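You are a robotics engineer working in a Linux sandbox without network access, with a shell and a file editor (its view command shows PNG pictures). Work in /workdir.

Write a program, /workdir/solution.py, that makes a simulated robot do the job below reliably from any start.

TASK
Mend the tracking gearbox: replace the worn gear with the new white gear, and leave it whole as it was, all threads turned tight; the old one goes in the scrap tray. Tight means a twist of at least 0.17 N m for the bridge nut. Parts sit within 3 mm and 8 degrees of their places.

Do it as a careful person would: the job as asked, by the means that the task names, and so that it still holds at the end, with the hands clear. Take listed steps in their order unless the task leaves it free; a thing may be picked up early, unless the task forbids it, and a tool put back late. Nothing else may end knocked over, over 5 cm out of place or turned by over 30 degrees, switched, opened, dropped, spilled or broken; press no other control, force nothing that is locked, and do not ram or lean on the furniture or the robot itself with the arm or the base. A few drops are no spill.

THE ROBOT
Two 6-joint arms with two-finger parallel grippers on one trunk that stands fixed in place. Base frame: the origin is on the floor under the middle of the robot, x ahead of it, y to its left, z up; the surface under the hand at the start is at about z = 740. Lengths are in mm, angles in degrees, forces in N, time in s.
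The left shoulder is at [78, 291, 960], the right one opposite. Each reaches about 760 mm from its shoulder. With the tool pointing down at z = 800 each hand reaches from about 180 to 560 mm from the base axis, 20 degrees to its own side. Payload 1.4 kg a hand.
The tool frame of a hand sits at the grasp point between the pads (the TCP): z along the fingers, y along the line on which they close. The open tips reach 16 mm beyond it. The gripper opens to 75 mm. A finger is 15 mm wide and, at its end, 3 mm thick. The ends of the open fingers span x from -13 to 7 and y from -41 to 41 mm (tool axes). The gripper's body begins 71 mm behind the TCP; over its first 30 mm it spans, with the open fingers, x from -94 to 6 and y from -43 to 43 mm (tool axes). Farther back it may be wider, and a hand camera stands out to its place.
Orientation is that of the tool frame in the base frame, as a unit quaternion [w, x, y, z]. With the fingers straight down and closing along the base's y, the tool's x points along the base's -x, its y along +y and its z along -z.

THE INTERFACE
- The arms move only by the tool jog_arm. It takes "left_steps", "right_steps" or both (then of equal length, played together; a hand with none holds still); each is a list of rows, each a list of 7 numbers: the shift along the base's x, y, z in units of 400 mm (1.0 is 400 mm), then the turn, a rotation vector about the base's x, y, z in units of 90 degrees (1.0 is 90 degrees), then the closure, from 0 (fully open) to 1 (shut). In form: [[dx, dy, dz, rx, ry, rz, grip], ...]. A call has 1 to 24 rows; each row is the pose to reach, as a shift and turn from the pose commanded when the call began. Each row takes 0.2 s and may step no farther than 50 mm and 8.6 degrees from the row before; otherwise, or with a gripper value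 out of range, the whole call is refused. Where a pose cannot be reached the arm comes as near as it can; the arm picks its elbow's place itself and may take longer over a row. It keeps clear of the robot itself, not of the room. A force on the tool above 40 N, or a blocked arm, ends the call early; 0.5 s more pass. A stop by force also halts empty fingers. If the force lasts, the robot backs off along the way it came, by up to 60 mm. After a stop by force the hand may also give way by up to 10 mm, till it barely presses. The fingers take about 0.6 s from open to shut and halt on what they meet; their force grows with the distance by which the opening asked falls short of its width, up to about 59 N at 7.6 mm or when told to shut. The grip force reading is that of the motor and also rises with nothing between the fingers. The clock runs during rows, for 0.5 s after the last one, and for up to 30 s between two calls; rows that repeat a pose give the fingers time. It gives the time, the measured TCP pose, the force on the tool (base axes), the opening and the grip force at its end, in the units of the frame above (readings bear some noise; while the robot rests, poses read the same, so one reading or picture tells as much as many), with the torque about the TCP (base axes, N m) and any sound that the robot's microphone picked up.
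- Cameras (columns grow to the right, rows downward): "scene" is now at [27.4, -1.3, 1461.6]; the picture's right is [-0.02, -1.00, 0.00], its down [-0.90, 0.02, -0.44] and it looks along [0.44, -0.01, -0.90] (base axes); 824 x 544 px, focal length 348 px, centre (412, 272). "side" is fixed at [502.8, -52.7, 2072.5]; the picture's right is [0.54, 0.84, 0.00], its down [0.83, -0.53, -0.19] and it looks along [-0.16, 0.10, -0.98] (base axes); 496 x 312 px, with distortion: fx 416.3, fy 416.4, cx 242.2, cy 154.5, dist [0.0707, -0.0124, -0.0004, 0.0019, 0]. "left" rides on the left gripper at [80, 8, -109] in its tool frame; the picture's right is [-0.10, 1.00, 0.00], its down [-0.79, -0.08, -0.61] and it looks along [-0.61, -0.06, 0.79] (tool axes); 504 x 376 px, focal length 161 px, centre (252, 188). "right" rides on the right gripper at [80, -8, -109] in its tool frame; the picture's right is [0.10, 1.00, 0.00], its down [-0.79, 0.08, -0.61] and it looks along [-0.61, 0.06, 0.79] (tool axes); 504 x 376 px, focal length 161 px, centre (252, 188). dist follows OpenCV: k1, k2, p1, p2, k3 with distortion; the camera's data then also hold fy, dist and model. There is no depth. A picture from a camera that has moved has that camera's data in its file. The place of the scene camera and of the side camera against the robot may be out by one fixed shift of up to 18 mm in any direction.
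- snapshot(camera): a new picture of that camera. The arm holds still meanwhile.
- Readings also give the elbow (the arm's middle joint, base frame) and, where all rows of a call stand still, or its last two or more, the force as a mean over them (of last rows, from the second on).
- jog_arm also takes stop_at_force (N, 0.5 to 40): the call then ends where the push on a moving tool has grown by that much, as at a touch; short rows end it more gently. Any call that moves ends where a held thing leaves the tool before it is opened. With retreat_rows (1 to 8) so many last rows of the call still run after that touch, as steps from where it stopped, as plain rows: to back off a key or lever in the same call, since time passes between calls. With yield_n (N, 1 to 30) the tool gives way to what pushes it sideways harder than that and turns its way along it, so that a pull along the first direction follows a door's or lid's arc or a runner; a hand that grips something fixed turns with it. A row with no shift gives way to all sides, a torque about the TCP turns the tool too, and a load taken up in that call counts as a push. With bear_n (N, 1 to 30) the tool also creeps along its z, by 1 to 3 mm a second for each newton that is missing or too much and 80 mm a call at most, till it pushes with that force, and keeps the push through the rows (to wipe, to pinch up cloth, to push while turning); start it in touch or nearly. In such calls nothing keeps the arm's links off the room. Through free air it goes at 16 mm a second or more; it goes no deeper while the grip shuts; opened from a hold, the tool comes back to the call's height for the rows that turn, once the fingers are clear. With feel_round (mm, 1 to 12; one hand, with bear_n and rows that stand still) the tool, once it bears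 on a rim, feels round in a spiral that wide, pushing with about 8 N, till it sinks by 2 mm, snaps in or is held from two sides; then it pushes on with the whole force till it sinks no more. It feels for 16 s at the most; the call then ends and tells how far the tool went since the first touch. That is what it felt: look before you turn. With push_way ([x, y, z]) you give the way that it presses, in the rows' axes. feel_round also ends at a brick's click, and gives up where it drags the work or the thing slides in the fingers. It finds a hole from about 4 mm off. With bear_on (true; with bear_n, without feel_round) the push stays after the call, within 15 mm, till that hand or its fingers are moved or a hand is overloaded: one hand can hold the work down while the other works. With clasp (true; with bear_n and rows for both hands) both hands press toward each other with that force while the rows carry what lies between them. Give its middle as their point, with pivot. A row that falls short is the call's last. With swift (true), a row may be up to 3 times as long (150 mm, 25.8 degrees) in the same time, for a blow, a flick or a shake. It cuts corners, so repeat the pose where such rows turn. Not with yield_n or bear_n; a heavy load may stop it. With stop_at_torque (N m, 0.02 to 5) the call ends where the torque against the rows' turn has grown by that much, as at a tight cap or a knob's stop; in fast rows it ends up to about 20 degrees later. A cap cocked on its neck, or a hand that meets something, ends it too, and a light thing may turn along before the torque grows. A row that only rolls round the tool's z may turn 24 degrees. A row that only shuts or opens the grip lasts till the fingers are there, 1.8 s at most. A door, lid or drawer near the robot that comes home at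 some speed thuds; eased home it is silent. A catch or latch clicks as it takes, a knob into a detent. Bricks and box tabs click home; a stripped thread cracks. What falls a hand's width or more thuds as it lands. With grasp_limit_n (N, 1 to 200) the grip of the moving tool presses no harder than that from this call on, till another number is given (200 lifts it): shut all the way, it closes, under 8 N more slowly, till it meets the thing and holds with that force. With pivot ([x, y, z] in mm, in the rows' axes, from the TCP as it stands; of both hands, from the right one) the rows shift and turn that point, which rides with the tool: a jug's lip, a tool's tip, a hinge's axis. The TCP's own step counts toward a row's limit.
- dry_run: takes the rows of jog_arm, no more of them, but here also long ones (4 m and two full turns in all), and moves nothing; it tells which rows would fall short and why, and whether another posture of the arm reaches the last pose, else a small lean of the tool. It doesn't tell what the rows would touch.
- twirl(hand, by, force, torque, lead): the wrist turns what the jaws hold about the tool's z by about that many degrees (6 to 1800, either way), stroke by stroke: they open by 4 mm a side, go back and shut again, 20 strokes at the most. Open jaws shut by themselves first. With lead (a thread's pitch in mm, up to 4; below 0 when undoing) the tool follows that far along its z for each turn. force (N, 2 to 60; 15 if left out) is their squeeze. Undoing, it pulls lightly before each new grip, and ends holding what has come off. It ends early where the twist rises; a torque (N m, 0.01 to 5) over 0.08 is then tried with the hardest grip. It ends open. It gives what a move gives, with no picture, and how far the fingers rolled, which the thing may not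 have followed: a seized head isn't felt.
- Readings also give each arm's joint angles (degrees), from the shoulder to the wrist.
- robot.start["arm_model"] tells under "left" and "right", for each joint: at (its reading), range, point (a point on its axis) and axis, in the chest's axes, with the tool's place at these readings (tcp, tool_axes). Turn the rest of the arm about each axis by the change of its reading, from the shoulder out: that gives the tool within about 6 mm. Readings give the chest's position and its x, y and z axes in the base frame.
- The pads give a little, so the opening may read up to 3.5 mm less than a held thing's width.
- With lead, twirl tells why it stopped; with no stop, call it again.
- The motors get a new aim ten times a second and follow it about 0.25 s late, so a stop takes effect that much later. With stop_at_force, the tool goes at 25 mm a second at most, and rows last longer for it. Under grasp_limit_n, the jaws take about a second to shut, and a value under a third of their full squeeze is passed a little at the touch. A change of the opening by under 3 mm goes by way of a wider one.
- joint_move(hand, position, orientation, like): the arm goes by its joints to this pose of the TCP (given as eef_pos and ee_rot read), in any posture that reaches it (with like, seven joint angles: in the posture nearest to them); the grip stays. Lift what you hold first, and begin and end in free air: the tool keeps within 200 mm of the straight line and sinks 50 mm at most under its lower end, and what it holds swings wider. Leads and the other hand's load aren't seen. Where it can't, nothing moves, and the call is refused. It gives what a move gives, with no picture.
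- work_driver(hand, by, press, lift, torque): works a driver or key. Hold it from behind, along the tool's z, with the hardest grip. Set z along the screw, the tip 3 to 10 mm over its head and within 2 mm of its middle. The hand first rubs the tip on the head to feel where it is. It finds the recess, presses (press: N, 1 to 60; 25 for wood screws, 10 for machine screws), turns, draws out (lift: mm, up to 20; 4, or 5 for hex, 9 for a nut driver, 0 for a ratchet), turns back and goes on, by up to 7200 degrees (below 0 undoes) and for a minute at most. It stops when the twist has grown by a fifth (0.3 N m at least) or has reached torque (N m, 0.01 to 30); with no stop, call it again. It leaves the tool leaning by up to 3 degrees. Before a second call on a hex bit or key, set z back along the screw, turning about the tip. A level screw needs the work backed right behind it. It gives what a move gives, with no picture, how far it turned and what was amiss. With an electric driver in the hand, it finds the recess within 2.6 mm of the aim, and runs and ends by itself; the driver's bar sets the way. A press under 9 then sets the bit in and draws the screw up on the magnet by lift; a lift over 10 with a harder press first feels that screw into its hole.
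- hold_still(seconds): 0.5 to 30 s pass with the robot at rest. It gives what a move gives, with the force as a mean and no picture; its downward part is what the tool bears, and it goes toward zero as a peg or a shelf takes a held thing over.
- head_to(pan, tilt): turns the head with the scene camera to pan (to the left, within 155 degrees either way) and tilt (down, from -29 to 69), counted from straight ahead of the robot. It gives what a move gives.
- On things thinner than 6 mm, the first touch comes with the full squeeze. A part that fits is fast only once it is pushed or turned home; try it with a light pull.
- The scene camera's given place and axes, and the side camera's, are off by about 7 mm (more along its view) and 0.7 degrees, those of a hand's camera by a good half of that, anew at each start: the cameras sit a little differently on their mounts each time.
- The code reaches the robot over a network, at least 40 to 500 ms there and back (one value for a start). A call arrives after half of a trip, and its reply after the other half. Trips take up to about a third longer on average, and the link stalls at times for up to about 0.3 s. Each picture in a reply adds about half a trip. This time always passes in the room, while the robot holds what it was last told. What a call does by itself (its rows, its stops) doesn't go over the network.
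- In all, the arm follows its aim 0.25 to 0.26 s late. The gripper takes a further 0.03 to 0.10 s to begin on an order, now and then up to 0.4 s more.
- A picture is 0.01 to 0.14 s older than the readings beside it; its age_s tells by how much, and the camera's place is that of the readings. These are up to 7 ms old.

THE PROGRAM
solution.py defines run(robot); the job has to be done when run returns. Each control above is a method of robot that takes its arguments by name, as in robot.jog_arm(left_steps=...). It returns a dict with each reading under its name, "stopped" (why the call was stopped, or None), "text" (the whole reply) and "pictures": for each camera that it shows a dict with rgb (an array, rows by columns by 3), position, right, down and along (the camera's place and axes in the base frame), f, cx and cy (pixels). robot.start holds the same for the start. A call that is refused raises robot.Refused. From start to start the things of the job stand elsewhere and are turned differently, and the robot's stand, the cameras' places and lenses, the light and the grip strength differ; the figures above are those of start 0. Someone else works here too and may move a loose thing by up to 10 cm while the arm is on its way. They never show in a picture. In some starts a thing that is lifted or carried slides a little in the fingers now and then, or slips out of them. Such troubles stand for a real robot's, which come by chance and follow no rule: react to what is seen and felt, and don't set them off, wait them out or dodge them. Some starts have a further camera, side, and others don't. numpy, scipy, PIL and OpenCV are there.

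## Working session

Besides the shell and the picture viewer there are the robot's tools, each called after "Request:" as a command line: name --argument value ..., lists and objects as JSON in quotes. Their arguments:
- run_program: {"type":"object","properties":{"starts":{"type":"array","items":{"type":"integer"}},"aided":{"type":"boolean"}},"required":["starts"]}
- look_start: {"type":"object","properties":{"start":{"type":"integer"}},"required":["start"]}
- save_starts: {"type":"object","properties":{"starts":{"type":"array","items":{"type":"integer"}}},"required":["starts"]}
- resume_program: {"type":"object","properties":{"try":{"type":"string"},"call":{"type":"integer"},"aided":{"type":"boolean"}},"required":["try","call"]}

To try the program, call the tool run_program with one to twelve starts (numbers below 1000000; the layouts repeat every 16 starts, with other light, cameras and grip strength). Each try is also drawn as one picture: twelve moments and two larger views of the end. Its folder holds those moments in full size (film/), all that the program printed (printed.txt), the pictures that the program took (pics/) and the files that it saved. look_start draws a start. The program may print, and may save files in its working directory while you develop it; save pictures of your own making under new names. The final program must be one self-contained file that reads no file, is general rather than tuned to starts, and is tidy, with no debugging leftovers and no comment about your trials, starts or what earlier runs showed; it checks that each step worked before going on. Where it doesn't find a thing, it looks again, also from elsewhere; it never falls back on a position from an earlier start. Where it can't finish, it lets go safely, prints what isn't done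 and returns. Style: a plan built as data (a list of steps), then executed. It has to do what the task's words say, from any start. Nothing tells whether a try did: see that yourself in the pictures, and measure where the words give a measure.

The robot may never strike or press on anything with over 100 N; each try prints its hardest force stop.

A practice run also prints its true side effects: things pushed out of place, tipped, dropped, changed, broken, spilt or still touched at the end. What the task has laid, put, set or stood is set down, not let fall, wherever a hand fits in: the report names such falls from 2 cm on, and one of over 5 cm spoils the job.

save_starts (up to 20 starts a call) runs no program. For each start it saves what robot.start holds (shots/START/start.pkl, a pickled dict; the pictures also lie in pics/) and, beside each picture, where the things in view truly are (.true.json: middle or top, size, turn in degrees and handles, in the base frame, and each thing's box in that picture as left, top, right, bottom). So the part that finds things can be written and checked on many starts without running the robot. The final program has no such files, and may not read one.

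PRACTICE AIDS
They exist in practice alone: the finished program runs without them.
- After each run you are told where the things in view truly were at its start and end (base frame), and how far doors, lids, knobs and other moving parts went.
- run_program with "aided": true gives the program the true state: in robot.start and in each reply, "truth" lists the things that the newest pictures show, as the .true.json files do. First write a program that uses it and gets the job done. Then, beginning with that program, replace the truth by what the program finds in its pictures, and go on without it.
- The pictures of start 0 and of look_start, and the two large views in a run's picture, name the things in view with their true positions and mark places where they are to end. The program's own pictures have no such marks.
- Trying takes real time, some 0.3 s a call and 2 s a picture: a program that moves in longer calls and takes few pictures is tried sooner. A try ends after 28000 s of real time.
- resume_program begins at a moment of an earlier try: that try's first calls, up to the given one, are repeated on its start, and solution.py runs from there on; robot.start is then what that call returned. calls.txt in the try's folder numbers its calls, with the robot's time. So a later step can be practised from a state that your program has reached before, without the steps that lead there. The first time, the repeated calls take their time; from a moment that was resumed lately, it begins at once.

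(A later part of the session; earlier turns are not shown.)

```bash
cd /workdir; ls; ls dev dev/src dev/exp; wc -l dev/src/*; cat dev/build.sh
```

```text
dev
pics
runs
shots
solution.py
start0
dev:
ba.py
base0.py
build.sh
exp
fing.py
fit003.pkl
fit003b.pkl
fit004.pkl
kin0.py
lag.py
lib.py
looks.py
m012.pkl
mont.py
qe.pkl
show.py
src
src_v1
src_v2
src_v3
t1.py
t10.py
t11.py
t12.py
t13.py
t14.py
t15.py
t16.py
t17.py
t18.py
t19.py
t2.py
t20.py
t21.py
t22.py
t23.py
t24.py
t25.py
t26.py
t27.py
t28.py
t3.py
t4.py
t5.py
t6.py
t7.py
t8.py
t9.py
vis0.py

dev/exp:
body.py
drop.py
e1.py
e2.py
e3.py
e4.py
e5.py
full.py

dev/src:
a_geometry.py
b_models.py
c_vision.py
d_hand.py
e_bench.py
f_grips.py
g_job.py
z_dev.py
    99 dev/src/a_geometry.py
   245 dev/src/b_models.py
   332 dev/src/c_vision.py
   334 dev/src/d_hand.py
   360 dev/src/e_bench.py
   174 dev/src/f_grips.py
   414 dev/src/g_job.py
    90 dev/src/z_dev.py
  2048 total
#!/bin/bash
# build.sh experiment.py -> dev solution ; build.sh (no args) -> final
cd /workdir/dev
if [ -n "$1" ]; then cat src/[a-y]_*.py src/z_dev.py "$1" > ../solution.py; else cat src/[a-y]_*.py | grep -v '^ *\(self\|job\)\.say(' > ../solution.py; fi
python3 -m py_compile ../solution.py; rm -rf ../__pycache__
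```

```bash
cd /workdir/dev; cat src/a_geometry.py src/b_models.py
```

```text
"""Replace the worn gear of the tracking gearbox.

Everything is measured against the gearbox itself: a model of it is fitted to
the hand cameras' pictures, which tells where the fingers truly are. Lengths
are in mm; angles are in radians unless a name or a comment says degrees.
"""
from collections import Counter, namedtuple
from itertools import product

import cv2
import numpy as np
from scipy.optimize import least_squares
from scipy.spatial.transform import Rotation

UP = np.array([0.0, 0.0, 1.0])


class Trouble(Exception):
    """A step did not work."""


# ---------------------------------------------------------------- geometry

def turn(vector):
    return cv2.Rodrigues(np.array(vector, float))[0]


def turn_of(matrix):
    return Rotation.from_matrix(matrix).as_rotvec()


def pose(rotation=np.eye(3), place=(0, 0, 0)):
    out = np.eye(4)
    out[:3, :3], out[:3, 3] = rotation, place
    return out


def shift(x=0.0, y=0.0, z=0.0):
    return pose(place=(x, y, z))


def inverse(frame):
    return pose(frame[:3, :3].T, -frame[:3, :3].T @ frame[:3, 3])


def apply(frame, points):
    return np.asarray(points, float) @ frame[:3, :3].T + frame[:3, 3]


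def twist(step, about=np.zeros(3)):
    """The motion that shifts a point by step[:3] and turns round it by step[3:]."""
    rotation = turn(step[3:])
    return pose(rotation, about - rotation @ about + step[:3])


def difference(to, start):
    """Shift of the origin and turn from one frame to another."""
    return np.r_[to[:3, 3] - start[:3, 3], turn_of(to[:3, :3] @ start[:3, :3].T)]


def moved(frame, step):
    return twist(step, frame[:3, 3]) @ frame


def skew(v):
    return np.array([[0, -v[2], v[1]], [v[2], 0, -v[0]], [-v[1], v[0], 0]])


def carry(lever):
    """Maps a small shift and turn at one point to those at that point plus lever."""
    out = np.eye(6)
    out[:3, 3:] = -skew(lever)
    return out


def heading(frame):
    return np.arctan2(frame[1, 1], frame[0, 1]) - np.pi / 2


def tilt(frame):
    return np.arccos(np.clip(frame[2, 2], -1, 1))


def aligned(frame, axis, about):
    """The frame turned the shortest way, round a point, so that its z lies along the axis."""
    normal = np.cross(frame[:3, 2], axis)
    angle = np.arctan2(np.linalg.norm(normal), frame[:3, 2] @ axis)
    return twist(np.r_[0, 0, 0, normal * angle / max(np.linalg.norm(normal), 1e-12)], about) @ frame


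def level(frame):
    return aligned(frame, UP, frame[:3, 3])


def pointing_down(yaw, lean):
    """Tool axes for a yaw and a lean about the closing line, both in degrees."""
    return turn(np.radians(yaw) * UP) @ turn([0, -np.radians(lean), 0]) @ np.diag([-1.0, 1.0, -1.0])


# ---------------------------------------------------------------- shapes of the things

COLOURS = {
    "wood": (165, 135, 92), "dark": (58, 62, 70), "steel": (135, 135, 125), "hole": (45, 45, 42),
    "brass": (150, 110, 22), "orange": (190, 75, 25), "blue": (45, 70, 175), "worn": (98, 76, 46),
    "white": (195, 195, 185), "red": (140, 25, 25),
}

# An upright box (half sizes a, b) or cylinder (radius a). "edges" tells which
# of its edges are worth measuring: its "outline", the rims of its "ends", or None.
Solid = namedtuple("Solid", "round colour x y low high a b edges")


def box(colour, x, y, low, high, a, b, edges="outline"):
    return Solid(False, colour, x, y, low, high, a, b, edges)


def cylinder(colour, x, y, low, high, radius, edges="outline"):
    return Solid(True, colour, x, y, low, high, radius, radius, edges)


def hole(y, depth, radius):
    return cylinder("hole", 0, y, -0.02, depth + 0.02, radius, "ends")


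def gear_shape(colour, hub, rim=28.4):
    return [cylinder(colour, 0, 0, 0, 7.5, rim), cylinder(colour, 0, 0, 7.5, 18, hub, None), hole(0, 18, 3.0)]


# The gearbox's frame lies on the board under its middle, y towards the motor.
POSTS = (105.0, -105.0)
SHAFTS = (24.0, -13.5, -51.0)
STUD_TOP, SHAFT_TOP = 90.0, 76.0
CHASSIS = (
    [box("dark", 0, 0, 24, 30.6, 44.4, 119.3), cylinder("brass", 0, 61.5, 33, 41, 9, None)]
    + [cylinder("steel", 0, y, 30.6, 71, 6.8) for y in POSTS]
    + [cylinder("steel", 0, y, 71, STUD_TOP, 3) for y in POSTS]
    + [cylinder("steel", 0, y, 30.6, SHAFT_TOP, 2.5) for y in SHAFTS]
    + [cylinder("hole", x, y, 0, 24, 9, None) for x in (-35, 35) for y in (-108, 108)]
)
RESTS = [box("wood", 110, y, 0, 10, 22, 4, None) for y in (-50, 50)]
BOARD = box("wood", 30, 0, -50, 0, 160, 330, None)
TABLE = box("wood", 0, 0, -50, -9, 900, 900, None)
SURROUNDS = box("wood", -35, 0, -50, 0, 235, 460, None)  # where a fallen part is sought
BEHIND_BOARD = [box("wood", 305, 0, 0, 260, 100, 330, None)]
NUT = [cylinder("brass", 0, 0, 4.3, 14.8, 12.35), cylinder("brass", 0, 0, 0, 4.3, 7, None), hole(0, 14.8, 3.6)]
PLATE = [box("steel", 0, 0, 0, 6, 12.1, 118.1)] + [hole(y, 6, 3.6) for y in SHAFTS]
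TRAY = ([box("red", 0, 0, 0, 4, 53.3, 53.3, None)]
        + [box("red", s * 51.3, 0, 1.5, 24, 2, 50) for s in (-1, 1)]
        + [box("red", 0, s * 51.3, 1.5, 24, 50, 2) for s in (-1, 1)])

PITCH, THREAD = 1.0, 6.0  # of the studs: a nut comes free this high over its seat

# seat: the part's foot in the gearbox's frame; pin: top of what it slides onto;
# width: across the grip; tips: height of the fingertips over its foot when held;
# lands: how high over its seat it comes to rest when it is put on.
Kind = namedtuple("Kind", "solids seat pin width tips lands", defaults=[None] * 4 + [0.0])
KINDS = {
    "left nut": Kind(NUT, (0, POSTS[0], 77), STUD_TOP, 23.5, 3.5, THREAD),
    "right nut": Kind(NUT, (0, POSTS[1], 77), STUD_TOP, 23.5, 3.5, THREAD),
    "plate": Kind(PLATE, (0, 0, 71), STUD_TOP, 23, 0.0),
    "orange gear": Kind(gear_shape("orange", 7), (0, SHAFTS[2], 51), SHAFT_TOP, 17.5, 9.5),
    "blue gear": Kind(gear_shape("blue", 9), (0, SHAFTS[1], 42), SHAFT_TOP, 17.5, 9.5),
    "worn gear": Kind(gear_shape("worn", 9, 27), (0, SHAFTS[0], 33), SHAFT_TOP, 17.5, 9.5),
    "white gear": Kind(gear_shape("white", 9), (0, SHAFTS[0], 33), SHAFT_TOP, 17.5, 9.5),
    "tray": Kind(TRAY),
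}


def offset_solids(solids, by):
    return [s._replace(x=s.x + by[0], y=s.y + by[1], low=s.low + by[2], high=s.high + by[2]) for s in solids]


def middle_of(place, solids):
    """The middle of a thing's widest solid."""
    return apply(place, (0, 0, (solids[0].low + solids[0].high) / 2))


def lowest(place, solids):
    """The height of a thing's lowest point."""
    slope = np.abs(place[2, :2])
    return min(apply(place, (s.x, s.y, z))[2] - (s.a * np.hypot(*slope) if s.round else slope @ (s.a, s.b))
               for s in solids for z in (s.low, s.high))


def apart(one, other, solids):
    """How far two poses of a thing differ, in mm; a round thing's spin does not count."""
    main = solids[0]
    points = [(0, 0, main.high), (0, 0, main.high + 15)] + ([] if main.round else [(0, main.b / 2, 0)])
    return np.linalg.norm(apply(one, points) - apply(other, points), axis=1).max()


def attitudes():
    """Rotations that point a thing's axis in all directions, about 30 degrees apart."""
    return [turn(bearing * UP) @ turn((0, slant, 0)) for slant in np.radians(np.arange(0, 181, 30))
            for bearing in np.linspace(0, 2 * np.pi, int(11 * np.sin(slant) + 1.5), endpoint=False)]


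def footprint(solids, spacing=6.0):
    """Points that cover a thing as seen from above, at the height of its widest solid's top."""
    main = solids[0]
    x, y = np.meshgrid(*(np.linspace(-half, half, int(2 * half / spacing) + 2) for half in (main.a, main.b)))
    if main.round:
        x, y = np.array([x, y]) * np.maximum(np.abs(x), np.abs(y)) / (np.hypot(x, y) + 1e-9)
    return np.c_[x.ravel(), y.ravel(), np.full(x.size, main.high)]


def skin(solids):
    """Points on the top and bottom faces of a thing's solids."""
    return np.vstack([footprint([s]) * (1, 1, 0) + (s.x, s.y, z) for s in solids if s.colour != "hole" for z in (s.low, s.high)])


def ray_depth(solid, origin, rays):
    """How far along each ray the solid is met (infinite where it is missed)."""
    x, y = origin[0] - solid.x, origin[1] - solid.y
    with np.errstate(divide="ignore", invalid="ignore"):
        spans = [((solid.low - origin[2]) / rays[:, 2], (solid.high - origin[2]) / rays[:, 2])]
        if solid.round:
            a, b = rays[:, 0] ** 2 + rays[:, 1] ** 2, x * rays[:, 0] + y * rays[:, 1]
            root = np.sqrt(b * b - a * (x * x + y * y - solid.a ** 2))
            spans.append(((-b - root) / a, (-b + root) / a))
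        else:
            spans.append(((-solid.a - x) / rays[:, 0], (solid.a - x) / rays[:, 0]))
            spans.append(((-solid.b - y) / rays[:, 1], (solid.b - y) / rays[:, 1]))
        enter = np.max([np.minimum(*span) for span in spans], 0)
        leave = np.min([np.maximum(*span) for span in spans], 0)
        return np.where((enter < leave) & (enter > 0), enter, np.inf)


def inside(solid, frame, points):
    """How far inside a box's rim each point lies, as seen from above."""
    return ((solid.a, solid.b) - np.abs(apply(inverse(frame), points)[..., :2] - (solid.x, solid.y))).min(-1)


def drop_from(point, bodies):
    """How far below a point the first of the bodies lies."""
    down = np.array([[1e-4, 1e-4, -1]])
    return min(ray_depth(solid, apply(inverse(frame), point), down @ frame[:3, :3])[0]
               for frame, solids in bodies for solid in solids)


def clearance(points, bodies):
    """The least distance from any of the points to any solid of the bodies."""
    least = np.inf
    for frame, solids in bodies:
        local = apply(inverse(frame), points)
        for s in solids:
            x, y = np.abs(local[:, 0] - s.x), np.abs(local[:, 1] - s.y)
            z = np.maximum(s.low - local[:, 2], local[:, 2] - s.high)
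            gaps = np.c_[np.hypot(x, y) - s.a, z] if s.round else np.c_[x - s.a, y - s.b, z]
            least = min(least, (np.linalg.norm(np.maximum(gaps, 0), axis=1) + np.minimum(gaps.max(1), 0)).min())
    return least


def segment(start, end, outward, count):
    """Points on a straight edge, each with the edge's direction and its outward side."""
    start, end = np.array(start, float), np.array(end, float)
    along = (end - start) / np.linalg.norm(end - start)
    points = start + (end - start) * ((np.arange(count) + 0.5) / count)[:, None]
    return np.hstack([points, np.tile(np.r_[along, outward], (count, 1))])


def outline(solid, eye, spacing=2.5):
    """Edge points of a solid as seen from the eye, in the form that segment gives."""
    middle = np.array([solid.x, solid.y, (solid.low + solid.high) / 2])
    half = np.array([solid.a, solid.b, (solid.high - solid.low) / 2])
    eye = eye - middle
    rows = []

    def straight(centre, reach, outward):
        count = max(1, int(2 * np.linalg.norm(reach) / spacing))
        rows.append(segment(middle + centre - reach, middle + centre + reach, outward, count))

    if not solid.round:
        axes = np.eye(3)
        for i, j, k in ((0, 1, 2), (0, 2, 1), (1, 2, 0)):
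            for si, sj in ((-1, -1), (-1, 1), (1, -1), (1, 1)):
                if (si * eye[i] > half[i]) != (sj * eye[j] > half[j]):
                    outward = si * axes[i] + sj * axes[j]
                    straight(outward * half, axes[k] * half[k], outward)
        return np.vstack(rows)
    angles = np.linspace(0, 2 * np.pi, max(16, int(9 * solid.a / spacing)), endpoint=False)
    radial = np.c_[np.cos(angles), np.sin(angles), 0 * angles]
    around = np.cross(UP, radial)
    if solid.edges == "ends":
        return np.hstack([middle + radial * solid.a + np.sign(eye[2]) * half[2] * UP, around, radial])
    for end in (-1, 1):
        shown = (radial @ eye > solid.a) != (end * eye[2] > half[2])
        rows.append(np.hstack([middle + radial * solid.a + end * half[2] * UP, around, radial + end * UP])[shown])
    distance = np.hypot(eye[0], eye[1])
    if distance > 1.2 * solid.a:
        for side in (-1, 1):
            angle = np.arctan2(eye[1], eye[0]) + side * np.arccos(solid.a / distance)
            outward = np.array([np.cos(angle), np.sin(angle), 0])
            straight(outward * solid.a, half[2] * UP, outward)
    return np.vstack(rows)


# ---------------------------------------------------------------- shape of the hand (tool frame)

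TIP = 15.0
WRIST = (-44, 0, -166)
BODY_FRONT = 175.0  # a hand that comes nearer to the robot than this x may meet its body


def finger_back(z):
    return -8.5 - 0.87 * np.maximum(12.5 - z, 0)


def finger_thickness(z):
    return 2.8 + 0.18 * (14 - z) + 0.24 * np.maximum(-13.5 - z, 0)


def finger_edges(gap):
    """The edges of the two fingers that the hand's own camera sees."""
    g = gap / 2
    one = np.vstack([
        segment((6, g + 2.7, 13), (6, g + 7.3, -12.5), (0, 1, 0), 14),
        segment((6, g + 8.2, -14.5), (6, g + 21.5, -46.5), (0, 1, 0), 20),
        segment((6, g + 0.3, 14.25), (6, g + 2.5, 14.25), (0, 0, 1), 3),
        segment((4, g - 0.2, 14), (-7, g - 0.2, 14), (0, -1, 0), 5),
        segment((-10.5, g + 0.2, 10.4), (-22, g + 0.35, -2.7), (0, -1, 0), 9)])
    return np.vstack([one, one * np.tile([1, -1, 1], 3)])


def hand_hulls(gap):
    """Corner points of convex pieces that together cover the hand as its camera sees it."""
    hulls = [[(x, y, z) for x in (7, -60) for y in (-75, 75) for z in (-58, -105)]]
    for side in (-1, 1):
        for heights in ((14.3, -13.5), (-13.5, -72)):
            hulls.append([(x, side * (gap / 2 + y), z) for z in heights
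                          for x in (6, finger_back(z)) for y in (0, finger_thickness(z))])
    return hulls


def hand_points(gap):
    """Points on the fingers, the gripper's body, the camera and the wrist, to test for clearance."""
    points = [(x, side * (gap / 2 + y), z) for z in np.arange(TIP, -60, -5) for side in (-1, 1)
              for x in np.linspace(finger_back(z), 7, int(-finger_back(z) / 6) + 2)
              for y in (0, finger_thickness(z))]
    points += [(x, y, -60) for x in np.linspace(-94, 6, 11) for y in np.linspace(-60, 60, 13)]
    points += [(80 + x, y, -109 + z) for x in (-18, 0, 18) for y in (-24, -12, 0, 12, 24) for z in (-18, 0, 18)]
    return np.array(points + [WRIST])
```

```bash
cd /workdir/dev; cat src/c_vision.py
```

```text
# ---------------------------------------------------------------- pictures

def shade(rgb):
    """Two colour ratios and a weak brightness term, all logarithmic, so shadows count for little."""
    log = np.log(np.asarray(rgb, np.float32) + 12)
    red, green, blue = log[..., 0], log[..., 1], log[..., 2]
    return np.stack([red - green, blue - green, 0.12 * red + 0.24 * green + 0.04 * blue], -1)


COLOUR_NAMES = list(COLOURS)
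SHADES = shade([COLOURS[name] for name in COLOUR_NAMES])


def likeness(shades, colour):
    """From 0 to 1, how well each shade fits a named colour."""
    return np.exp(-8 * np.sum((shades - SHADES[COLOUR_NAMES.index(colour)]) ** 2, -1))


def votes_for(shades, colour, expected):
    """From -1 to 1, whether each shade is a named colour rather than the numbered one expected there."""
    sought, behind = SHADES[COLOUR_NAMES.index(colour)], SHADES[expected]
    way, offset = sought - behind, shades - (sought + behind) / 2
    square = np.sum(way ** 2, -1) + 1e-6
    along = np.sum(offset * way, -1) / square
    aside = np.linalg.norm(offset - np.clip(along, -0.5, 1)[..., None] * way, axis=-1)
    return np.minimum(np.clip(4 * along, -1, 1), np.clip(3 - aside / 0.12, -0.5, 1)) * np.minimum(square / 0.04, 1)


# frame: the fitted pose in the camera's frame; information: how firmly the edges
# fix it, about centre; matched: edge points that were found; share: their part of all.
Fit = namedtuple("Fit", "frame centre information matched share")


class View:
    """One picture. A body is a pair (pose in the camera's frame, solids)."""

    def __init__(self, picture):
        self.image = np.asarray(picture["rgb"], np.float32)
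        self.shades = shade(self.image)
        woody = (np.abs(self.shades[..., 0] - 0.25) < 0.22) & (self.shades[..., 1] < -0.15)
        if woody.mean() > 0.05:
            self.shades += np.float32([0.19, -0.34, 1.92]) - np.median(self.shades[woody], 0)
        self.focal = picture["f"]
        self.middle = np.array([picture["cx"], picture["cy"]]) - 0.5
        axes = np.array([picture["right"], picture["down"], picture["along"]], float).T
        self.given = pose(turn(turn_of(axes)), picture["position"])
        self.free = np.ones(self.image.shape[:2], np.float32)

    def project(self, points):
        return self.focal * points[..., :2] / np.maximum(points[..., 2:], 1.0) + self.middle

    def rays(self, pixels):
        return np.concatenate([(pixels - self.middle) / self.focal, np.ones(pixels.shape[:-1] + (1,))], -1)

    @staticmethod
    def sample(image, pixels, how=cv2.INTER_CUBIC):
        pixels = pixels.astype(np.float32)
        return cv2.remap(image, pixels[..., 0], pixels[..., 1], how, borderMode=cv2.BORDER_CONSTANT)

    def is_free(self, pixels):
        return self.sample(self.free, pixels[None], cv2.INTER_LINEAR)[0] > 0.99

    def hide(self, hulls, frame):
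        """Leaves out what lies behind these convex pieces."""
        hidden = np.zeros(self.free.shape, np.uint8)
        for hull in hulls:
            pixels = np.clip(self.project(apply(frame, hull)), -4000, 4000)
            cv2.fillConvexPoly(hidden, cv2.convexHull(np.round(pixels).astype(np.int32)), 1)
        self.free[cv2.dilate(hidden, np.ones((5, 5), np.uint8)) > 0] = 0

    def cast(self, bodies, pixels):
        """Depth and colour number of the nearest solid at each pixel; the ground is wood."""
        rays = self.rays(pixels)
        depth, colour = np.full(len(rays), np.inf), np.zeros(len(rays), int)
        for frame, solids in bodies:
            back = inverse(frame)
            local = rays @ back[:3, :3].T
            for solid in solids:
                met = ray_depth(solid, back[:3, 3], local)
                nearer = met < depth
                depth[nearer], colour[nearer] = met[nearer], COLOUR_NAMES.index(solid.colour)
        return depth, colour

    def from_above(self, camera, centre, span, cell):
        """The shades on a level square round the centre, what of it is in view, and its points."""
        steps = np.arange(-span, span + cell / 2, cell)
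        points = centre + np.stack(np.meshgrid(steps, steps, [0.0], indexing="ij"), -1)[:, :, 0]
        pixels = self.project(apply(inverse(camera), points))
        return self.sample(self.shades, pixels, cv2.INTER_LINEAR), self.sample(self.free, pixels, cv2.INTER_LINEAR), points

    def normals(self, frame, edges):
        """Where edge points fall in the picture, and the outward direction there."""
        points = edges[:, :3]
        pixels = self.project(apply(frame, points))
        along = self.project(apply(frame, points + 0.05 * edges[:, 3:6])) - pixels
        outward = self.project(apply(frame, points + 0.05 * edges[:, 6:9])) - pixels
        normal = np.c_[along[:, 1], -along[:, 0]] / (np.linalg.norm(along, axis=1)[:, None] + 1e-12)
        return pixels, normal * np.sign(np.sum(normal * outward, 1))[:, None]

    def measure(self, pixels, normal, contrast, reach):
        """Finds, along each normal, the edge with the expected contrast; gives places and weights."""
        steps = np.arange(-reach - 2, reach + 2.01, 0.25)
        lines = pixels[:, None] + steps[None, :, None] * normal[:, None]
        aside = np.c_[-normal[:, 1], normal[:, 0]][:, None]
        shades, colours = (sum(self.sample(image, lines + k * aside) for k in (-1, 0, 1)) / 3
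                           for image in (self.shades, self.image))
        steps, rows = steps[6:-6], np.arange(len(pixels))
        strength = np.einsum("ijk,ik->ij", shades[:, :-12] - shades[:, 12:],
                             contrast / np.sum(contrast ** 2, 1)[:, None])
        best = np.argmax(np.minimum(strength, 1) * (1 - 0.3 * (steps / reach) ** 2) + 0.2 * strength, 1)
        jump = colours[rows, best] - colours[rows, best + 12]
        slope = np.maximum(np.einsum("ijk,ik->ij", colours[:, 4:-8] - colours[:, 8:-4], jump), 0) ** 2
        offset = steps[best]
        for _ in range(4):
            weight = slope * np.exp(-0.5 * ((steps - offset[:, None]) / 1.2) ** 2) + 1e-9
            offset = (weight * steps).sum(1) / weight.sum(1)
        weight = np.clip((strength[rows, best] - 0.15) / 0.3, 0, 1) * (np.abs(offset) < reach)
        return pixels + offset[:, None] * normal, weight

    def visible_edges(self, frame, solids, others):
        """The body's edge points that should show, with their pixels, normals and contrasts."""
        eye = inverse(frame)[:3, 3]
        edges = np.vstack([outline(solid, eye) for solid in solids if solid.edges])
        pixels, normal = self.normals(frame, edges)
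        depth = apply(frame, edges[:, :3])[:, 2]
        size = np.array(self.free.shape[::-1])
        keep = (depth > 20) & np.all((pixels > 6) & (pixels < size - 7), 1) & self.is_free(pixels)
        points, pixels, normal, depth = edges[keep, :3], pixels[keep], normal[keep], depth[keep]
        probes = np.vstack([pixels + k * normal for k in (-1.3, -0.15, 0.15, 1.5)])
        met, colour = (a.reshape(4, -1) for a in self.cast([(frame, solids)] + list(others), probes))
        contrast = SHADES[colour[1]] - SHADES[colour[2]]
        keep = (np.all(met[1:3] > depth - 3, 0) & (colour[0] == colour[1]) & (colour[2] == colour[3])
                & (np.linalg.norm(contrast, axis=1) > 0.15))
        return points[keep], pixels[keep], normal[keep], contrast[keep]

    def solve(self, frame, guess, centre, doubt, points, found, normal, weight, scale):
        """The pose that brings the points onto their edges, held near the guess by its doubt (a covariance)."""
        stiffness = np.linalg.inv(doubt)
        for _ in range(5):
            seen = apply(frame, points)
            miss = np.sum(normal * (self.project(seen) - found), 1)
            slope = np.c_[normal, -np.sum(normal * seen[:, :2], 1) / seen[:, 2]] * self.focal / seen[:, 2:]
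            jacobian = np.c_[slope, np.cross(seen - centre, slope)]
            trust = weight / (1 + (miss / scale) ** 2)
            information = jacobian.T @ (jacobian * trust[:, None])
            motion = frame @ inverse(guess)
            strayed = np.r_[apply(motion, centre) - centre, turn_of(motion[:3, :3])]
            step = np.linalg.solve(information + stiffness, -jacobian.T @ (trust * miss) - stiffness @ strayed)
            frame = twist(step, centre) @ frame
        matched = int(np.sum((weight > 0.3) & (np.abs(miss) < 1.5 * np.maximum(1, self.focal / seen[:, 2]))))
        return Fit(frame, centre, information, matched, matched / len(points))

    def fit(self, guess, solids, others, centre, doubt, reaches=(5, 3, 2.5), start=None):
        """Fits a body's edges to the picture."""
        fit = Fit(guess if start is None else start, centre, np.zeros((6, 6)), 0, 0.0)
        for reach in reaches:
            points, pixels, normal, contrast = self.visible_edges(fit.frame, solids, others)
            if len(points) < 8:
                return fit._replace(matched=0, share=0.0)
            found, weight = self.measure(pixels, normal, contrast, reach)
            fit = self.solve(fit.frame, guess, centre, doubt, points, found, normal,
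                             weight * self.is_free(found), 0.22 * reach)
        return fit

    def search(self, guess, solids, span=50, angles=(-6, -3, 0, 3, 6), scales=(0.93, 1, 1.07)):
        """A rough pose for a body that may lie up to span pixels from the guess, by its colours."""
        height, width = self.free.shape
        pixels = np.stack(np.meshgrid(np.arange(0, width, 2), np.arange(0, height, 2)), -1) + 0.5
        shape, pad = pixels.shape[:2], span // 2
        depth, colour = (a.reshape(shape) for a in self.cast([(guess, solids)], pixels.reshape(-1, 2)))
        rows, columns = np.nonzero(np.isfinite(depth))
        if len(rows) < 10:
            return guess
        near = cv2.dilate(np.isfinite(depth).astype(np.float32), np.ones((9, 9), np.uint8))
        shades, free = (cv2.resize(a, shape[::-1], interpolation=cv2.INTER_AREA) for a in (self.shades, self.free))
        maps = {c: np.pad((likeness(shades, COLOUR_NAMES[c]) - 0.3) * free, pad) for c in np.unique(colour[near > 0])}
        best, motion = -np.inf, None
        for angle in angles:
            for scale in scales:
                warp, score = cv2.getRotationMatrix2D((columns.mean(), rows.mean()), angle, scale), 0
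                for c, like in maps.items():
                    patch = cv2.warpAffine((colour == c) * near, warp, shape[::-1])
                    score = score + cv2.matchTemplate(like, patch, cv2.TM_CCORR) / np.sqrt(patch.sum() + 20) / scale
                _, top, _, place = cv2.minMaxLoc(score)
                if top > best:
                    best, motion = top, warp + np.c_[np.zeros((2, 2)), np.array(place) - pad]
        some = np.linspace(0, len(rows) - 1, 200).astype(int)
        rows, columns = rows[some], columns[some]
        points = self.rays(pixels[rows, columns]) * depth[rows, columns][:, None]
        target = 2 * np.c_[columns, rows, np.ones(len(rows))] @ motion.T + 0.5

        def misses(step):
            return np.r_[(self.project(apply(twist(step), points)) - target).ravel() / 30, step[:3] / 10, step[3:] / 0.06]
        return twist(least_squares(misses, np.zeros(6)).x) @ guess


def spread(mm, degrees):
    """A pose's covariance from its scatter in place and in turn (one number or three each)."""
    return np.diag(np.r_[np.broadcast_to(mm, 3), np.radians(np.broadcast_to(degrees, 3))] ** 2)


def turned(covariance, rotation):
    both = np.kron(np.eye(2), rotation)
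    return both @ covariance @ both.T


def find_mount(views, gaps, nominal):
    """Where the camera sits on its hand, from the fingers' edges in some of its pictures."""
    guess = inverse(nominal)
    edges = [finger_edges(gap) for gap in gaps]
    shifts = np.stack(np.meshgrid(*[np.arange(-12.0, 12.1)] * 3), -1).reshape(-1, 3)
    score = -3e-4 * len(views) * np.sum(shifts ** 2, 1)
    for view, edge in zip(views, edges):
        normal = view.normals(guess, edge)[1]
        pixels = view.project(apply(guess, edge[:, :3])[None] + shifts[:, None])
        light = cv2.GaussianBlur(view.shades[..., 2], (0, 0), 0.8)
        step = view.sample(light, pixels + 1.8 * normal) - view.sample(light, pixels - 1.8 * normal)
        score += np.clip(step / 0.3, -0.3, 1).mean(1)
    frame = shift(*shifts[score.argmax()]) @ guess
    for reach in (3, 2.5, 2.5):
        columns = []
        for view, edge in zip(views, edges):
            pixels, normal = view.normals(frame, edge)
            found, weight = view.measure(pixels, normal, np.tile([-0.1, 0.15, -0.35], (len(edge), 1)), reach)
            columns.append((edge[:, :3], found, normal, weight))
        fit = views[0].solve(frame, guess, np.zeros(3), spread(4, 0.25),
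                             *(np.concatenate(column) for column in zip(*columns)), 0.5)
        frame = fit.frame
    return inverse(frame), fit.share


def peaks(score, count, apart):
    """The cells of the highest peaks of a map, at least so many cells apart."""
    score, found = score.copy(), []
    for _ in range(count):
        _, top, _, (column, row) = cv2.minMaxLoc(score)
        found.append((top, (row, column)))
        cv2.circle(score, (column, row), int(apart), -1e9, -1)
    return found


def find_gearbox(view, solids, table):
    """The gearbox's pose from the scene camera, starting from its blue and orange gears; or None."""
    shades, free, points = view.from_above(view.given, np.array([420.0, 0, table + 60]), 420, 2)
    blue, orange = (cv2.blur(likeness(shades, colour) * free, (13, 13)) for colour in ("blue", "orange"))
    cool = ((shades[..., 1] > -0.12) & (shades[..., 0] < 0.12) & (shades[..., 2] < 2.0) & (free > 0.9))
    best = None
    for _, cell in peaks(blue * cv2.dilate(orange, np.ones((45, 45), np.uint8)), 3, 30):
        offsets = points[..., :2] - points[cell][:2]
        distance = np.linalg.norm(offsets, axis=-1)
        cloud = offsets[cool & (distance < 135)]
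        if len(cloud) < 100:
            continue
        along = np.linalg.eigh(np.cov(cloud.T))[1][:, 1]
        along *= -np.sign(np.sum((orange * (distance < 70))[..., None] * offsets, (0, 1)) @ along)
        guess = pose(turn(UP * np.arctan2(-along[0], along[1])), (*points[cell][:2], table + 9)) @ shift(y=-SHAFTS[1])
        guess = inverse(view.given) @ guess
        start = view.search(guess, solids, 30, (-12, -8, -4, 0, 4, 8, 12), (1,))
        fit = view.fit(guess, solids, [], guess[:3, 3], turned(spread(25, (0.7, 0.7, 15)), guess[:3, :3]),
                       (5, 4, 3, 2.5, 2), start)
        if fit.share > 0.55 and (best is None or fit.matched > best.matched):
            best = fit
    return best


def colour_peaks(view, camera, solids, centre, span, known, board, count=3):
    """Level poses near the centre and round the board where the picture has a thing's colour in its shape."""
    main = solids[0]
    height = max(s.high for s in solids) / 2 if not main.round else main.high
    shades, free, points = view.from_above(camera, centre + height * UP, span, 2)
    pixels = view.project(apply(inverse(camera), points)).reshape(-1, 2)
    expected = view.cast([(inverse(camera) @ place, body) for place, body in known], pixels)[1]
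    like = (votes_for(shades, main.colour, expected.reshape(free.shape)) * free).astype(np.float32)
    like[inside(SURROUNDS, board, points) < 0] = 0
    steps = 2.0 * np.arange(-int(main.b * 0.71) - 6, int(main.b * 0.71) + 7)
    x, y = np.meshgrid(steps, steps, indexing="ij")
    found = []
    for yaw in np.radians([0] if main.round else np.arange(-90, 90, 6) if main.a != main.b else np.arange(-45, 45, 9)):
        across, along = x * np.cos(yaw) + y * np.sin(yaw), y * np.cos(yaw) - x * np.sin(yaw)
        outside = np.hypot(x, y) - main.a if main.round else np.maximum(abs(across) - main.a, abs(along) - main.b)
        inner, ring = outside < 0, (outside > 3) & (outside < 10)
        score = cv2.filter2D(like, -1, inner / inner.sum() - 0.6 * ring / ring.sum(), borderType=cv2.BORDER_CONSTANT)
        found += [(top, yaw, points[cell] - height * UP) for top, cell in peaks(score, count, main.a)]
    best = []
    for top, yaw, place in sorted(found, key=lambda item: -item[0]):
        if top > 0.1 and all(np.linalg.norm(place - other[:3, 3]) > main.a for other in best):
            best.append(pose(turn(yaw * UP), place))
    return best[:count]


class Patch:
    """The part of a picture round a guessed pose of a thing, to judge other poses by."""

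    def __init__(self, view, camera, solids, guess, known):
        self.view, self.solids, self.back = view, solids, inverse(camera)
        rim = view.project(apply(self.back @ guess, footprint(solids) * (1.7, 1.7 if solids[0].round else 1.2, 1)))
        size = np.array(view.free.shape[::-1])
        low, high = np.clip(rim.min(0) - 8, 0, size - 1), np.clip(rim.max(0) + 8, 1, size)
        step = max(1.0, np.sqrt(np.prod(high - low) / 3000))
        pixels = np.stack(np.meshgrid(*(np.arange(a, b, step) for a, b in zip(low, high))), -1).reshape(-1, 2)
        self.pixels = pixels[view.is_free(pixels)]
        self.depth, expected = view.cast([(self.back @ place, body) for place, body in known], self.pixels)
        self.shades = view.shades[tuple(np.round(self.pixels).astype(int).clip(0, size - 1).T[::-1])]
        self.votes = votes_for(self.shades, solids[0].colour, expected)

    def overlap(self, place):
        """From 0 to 1, how well the thing at this pose covers the pixels of its colour and no others."""
        depth, colour = self.view.cast([(self.back @ place, self.solids)], self.pixels)
        holes = (depth < self.depth) & (colour == COLOUR_NAMES.index("hole"))
        face = (depth < self.depth) & ~holes
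        if face.sum() < 20:
            return 0.0
        dark = np.clip((np.median(self.shades[face, 2]) - self.shades[holes, 2]) / 0.25, 0, 1)
        ayes, noes = np.maximum(self.votes, 0), np.maximum(-self.votes, 0)
        return (0.85 * ayes[face].sum() / (ayes[~holes].sum() + noes[face].sum() + 1)
                + 0.15 * (dark.sum() + 2) / (len(dark) + 4))

    def likeliest(self, heights, count=4):
        """Unlike poses of a round thing, its middle at one of the heights, that best cover the patch's colour."""
        camera, ayes = inverse(self.back), np.maximum(self.votes, 0) + 1e-9
        target = ayes @ self.pixels / ayes.sum()
        for _ in range(3):
            near = ayes * np.exp(-4.5 * np.sum(((self.pixels - target) / np.ptp(self.pixels, axis=0)) ** 2, 1))
            target = near @ self.pixels / near.sum()
        ray = camera[:3, :3] @ self.view.rays(target)
        places = [pose(rotation, camera[:3, 3] + ray * (height - camera[2, 3]) / ray[2]
                       - middle_of(pose(rotation), self.solids)) for rotation in attitudes() for height in heights]
        best = []
        for place in sorted(places, key=self.overlap, reverse=True):
            if all(place[:3, 2] @ other[:3, 2] < 0.7 for other in best):
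                best.append(place)
        return best[:count]
```

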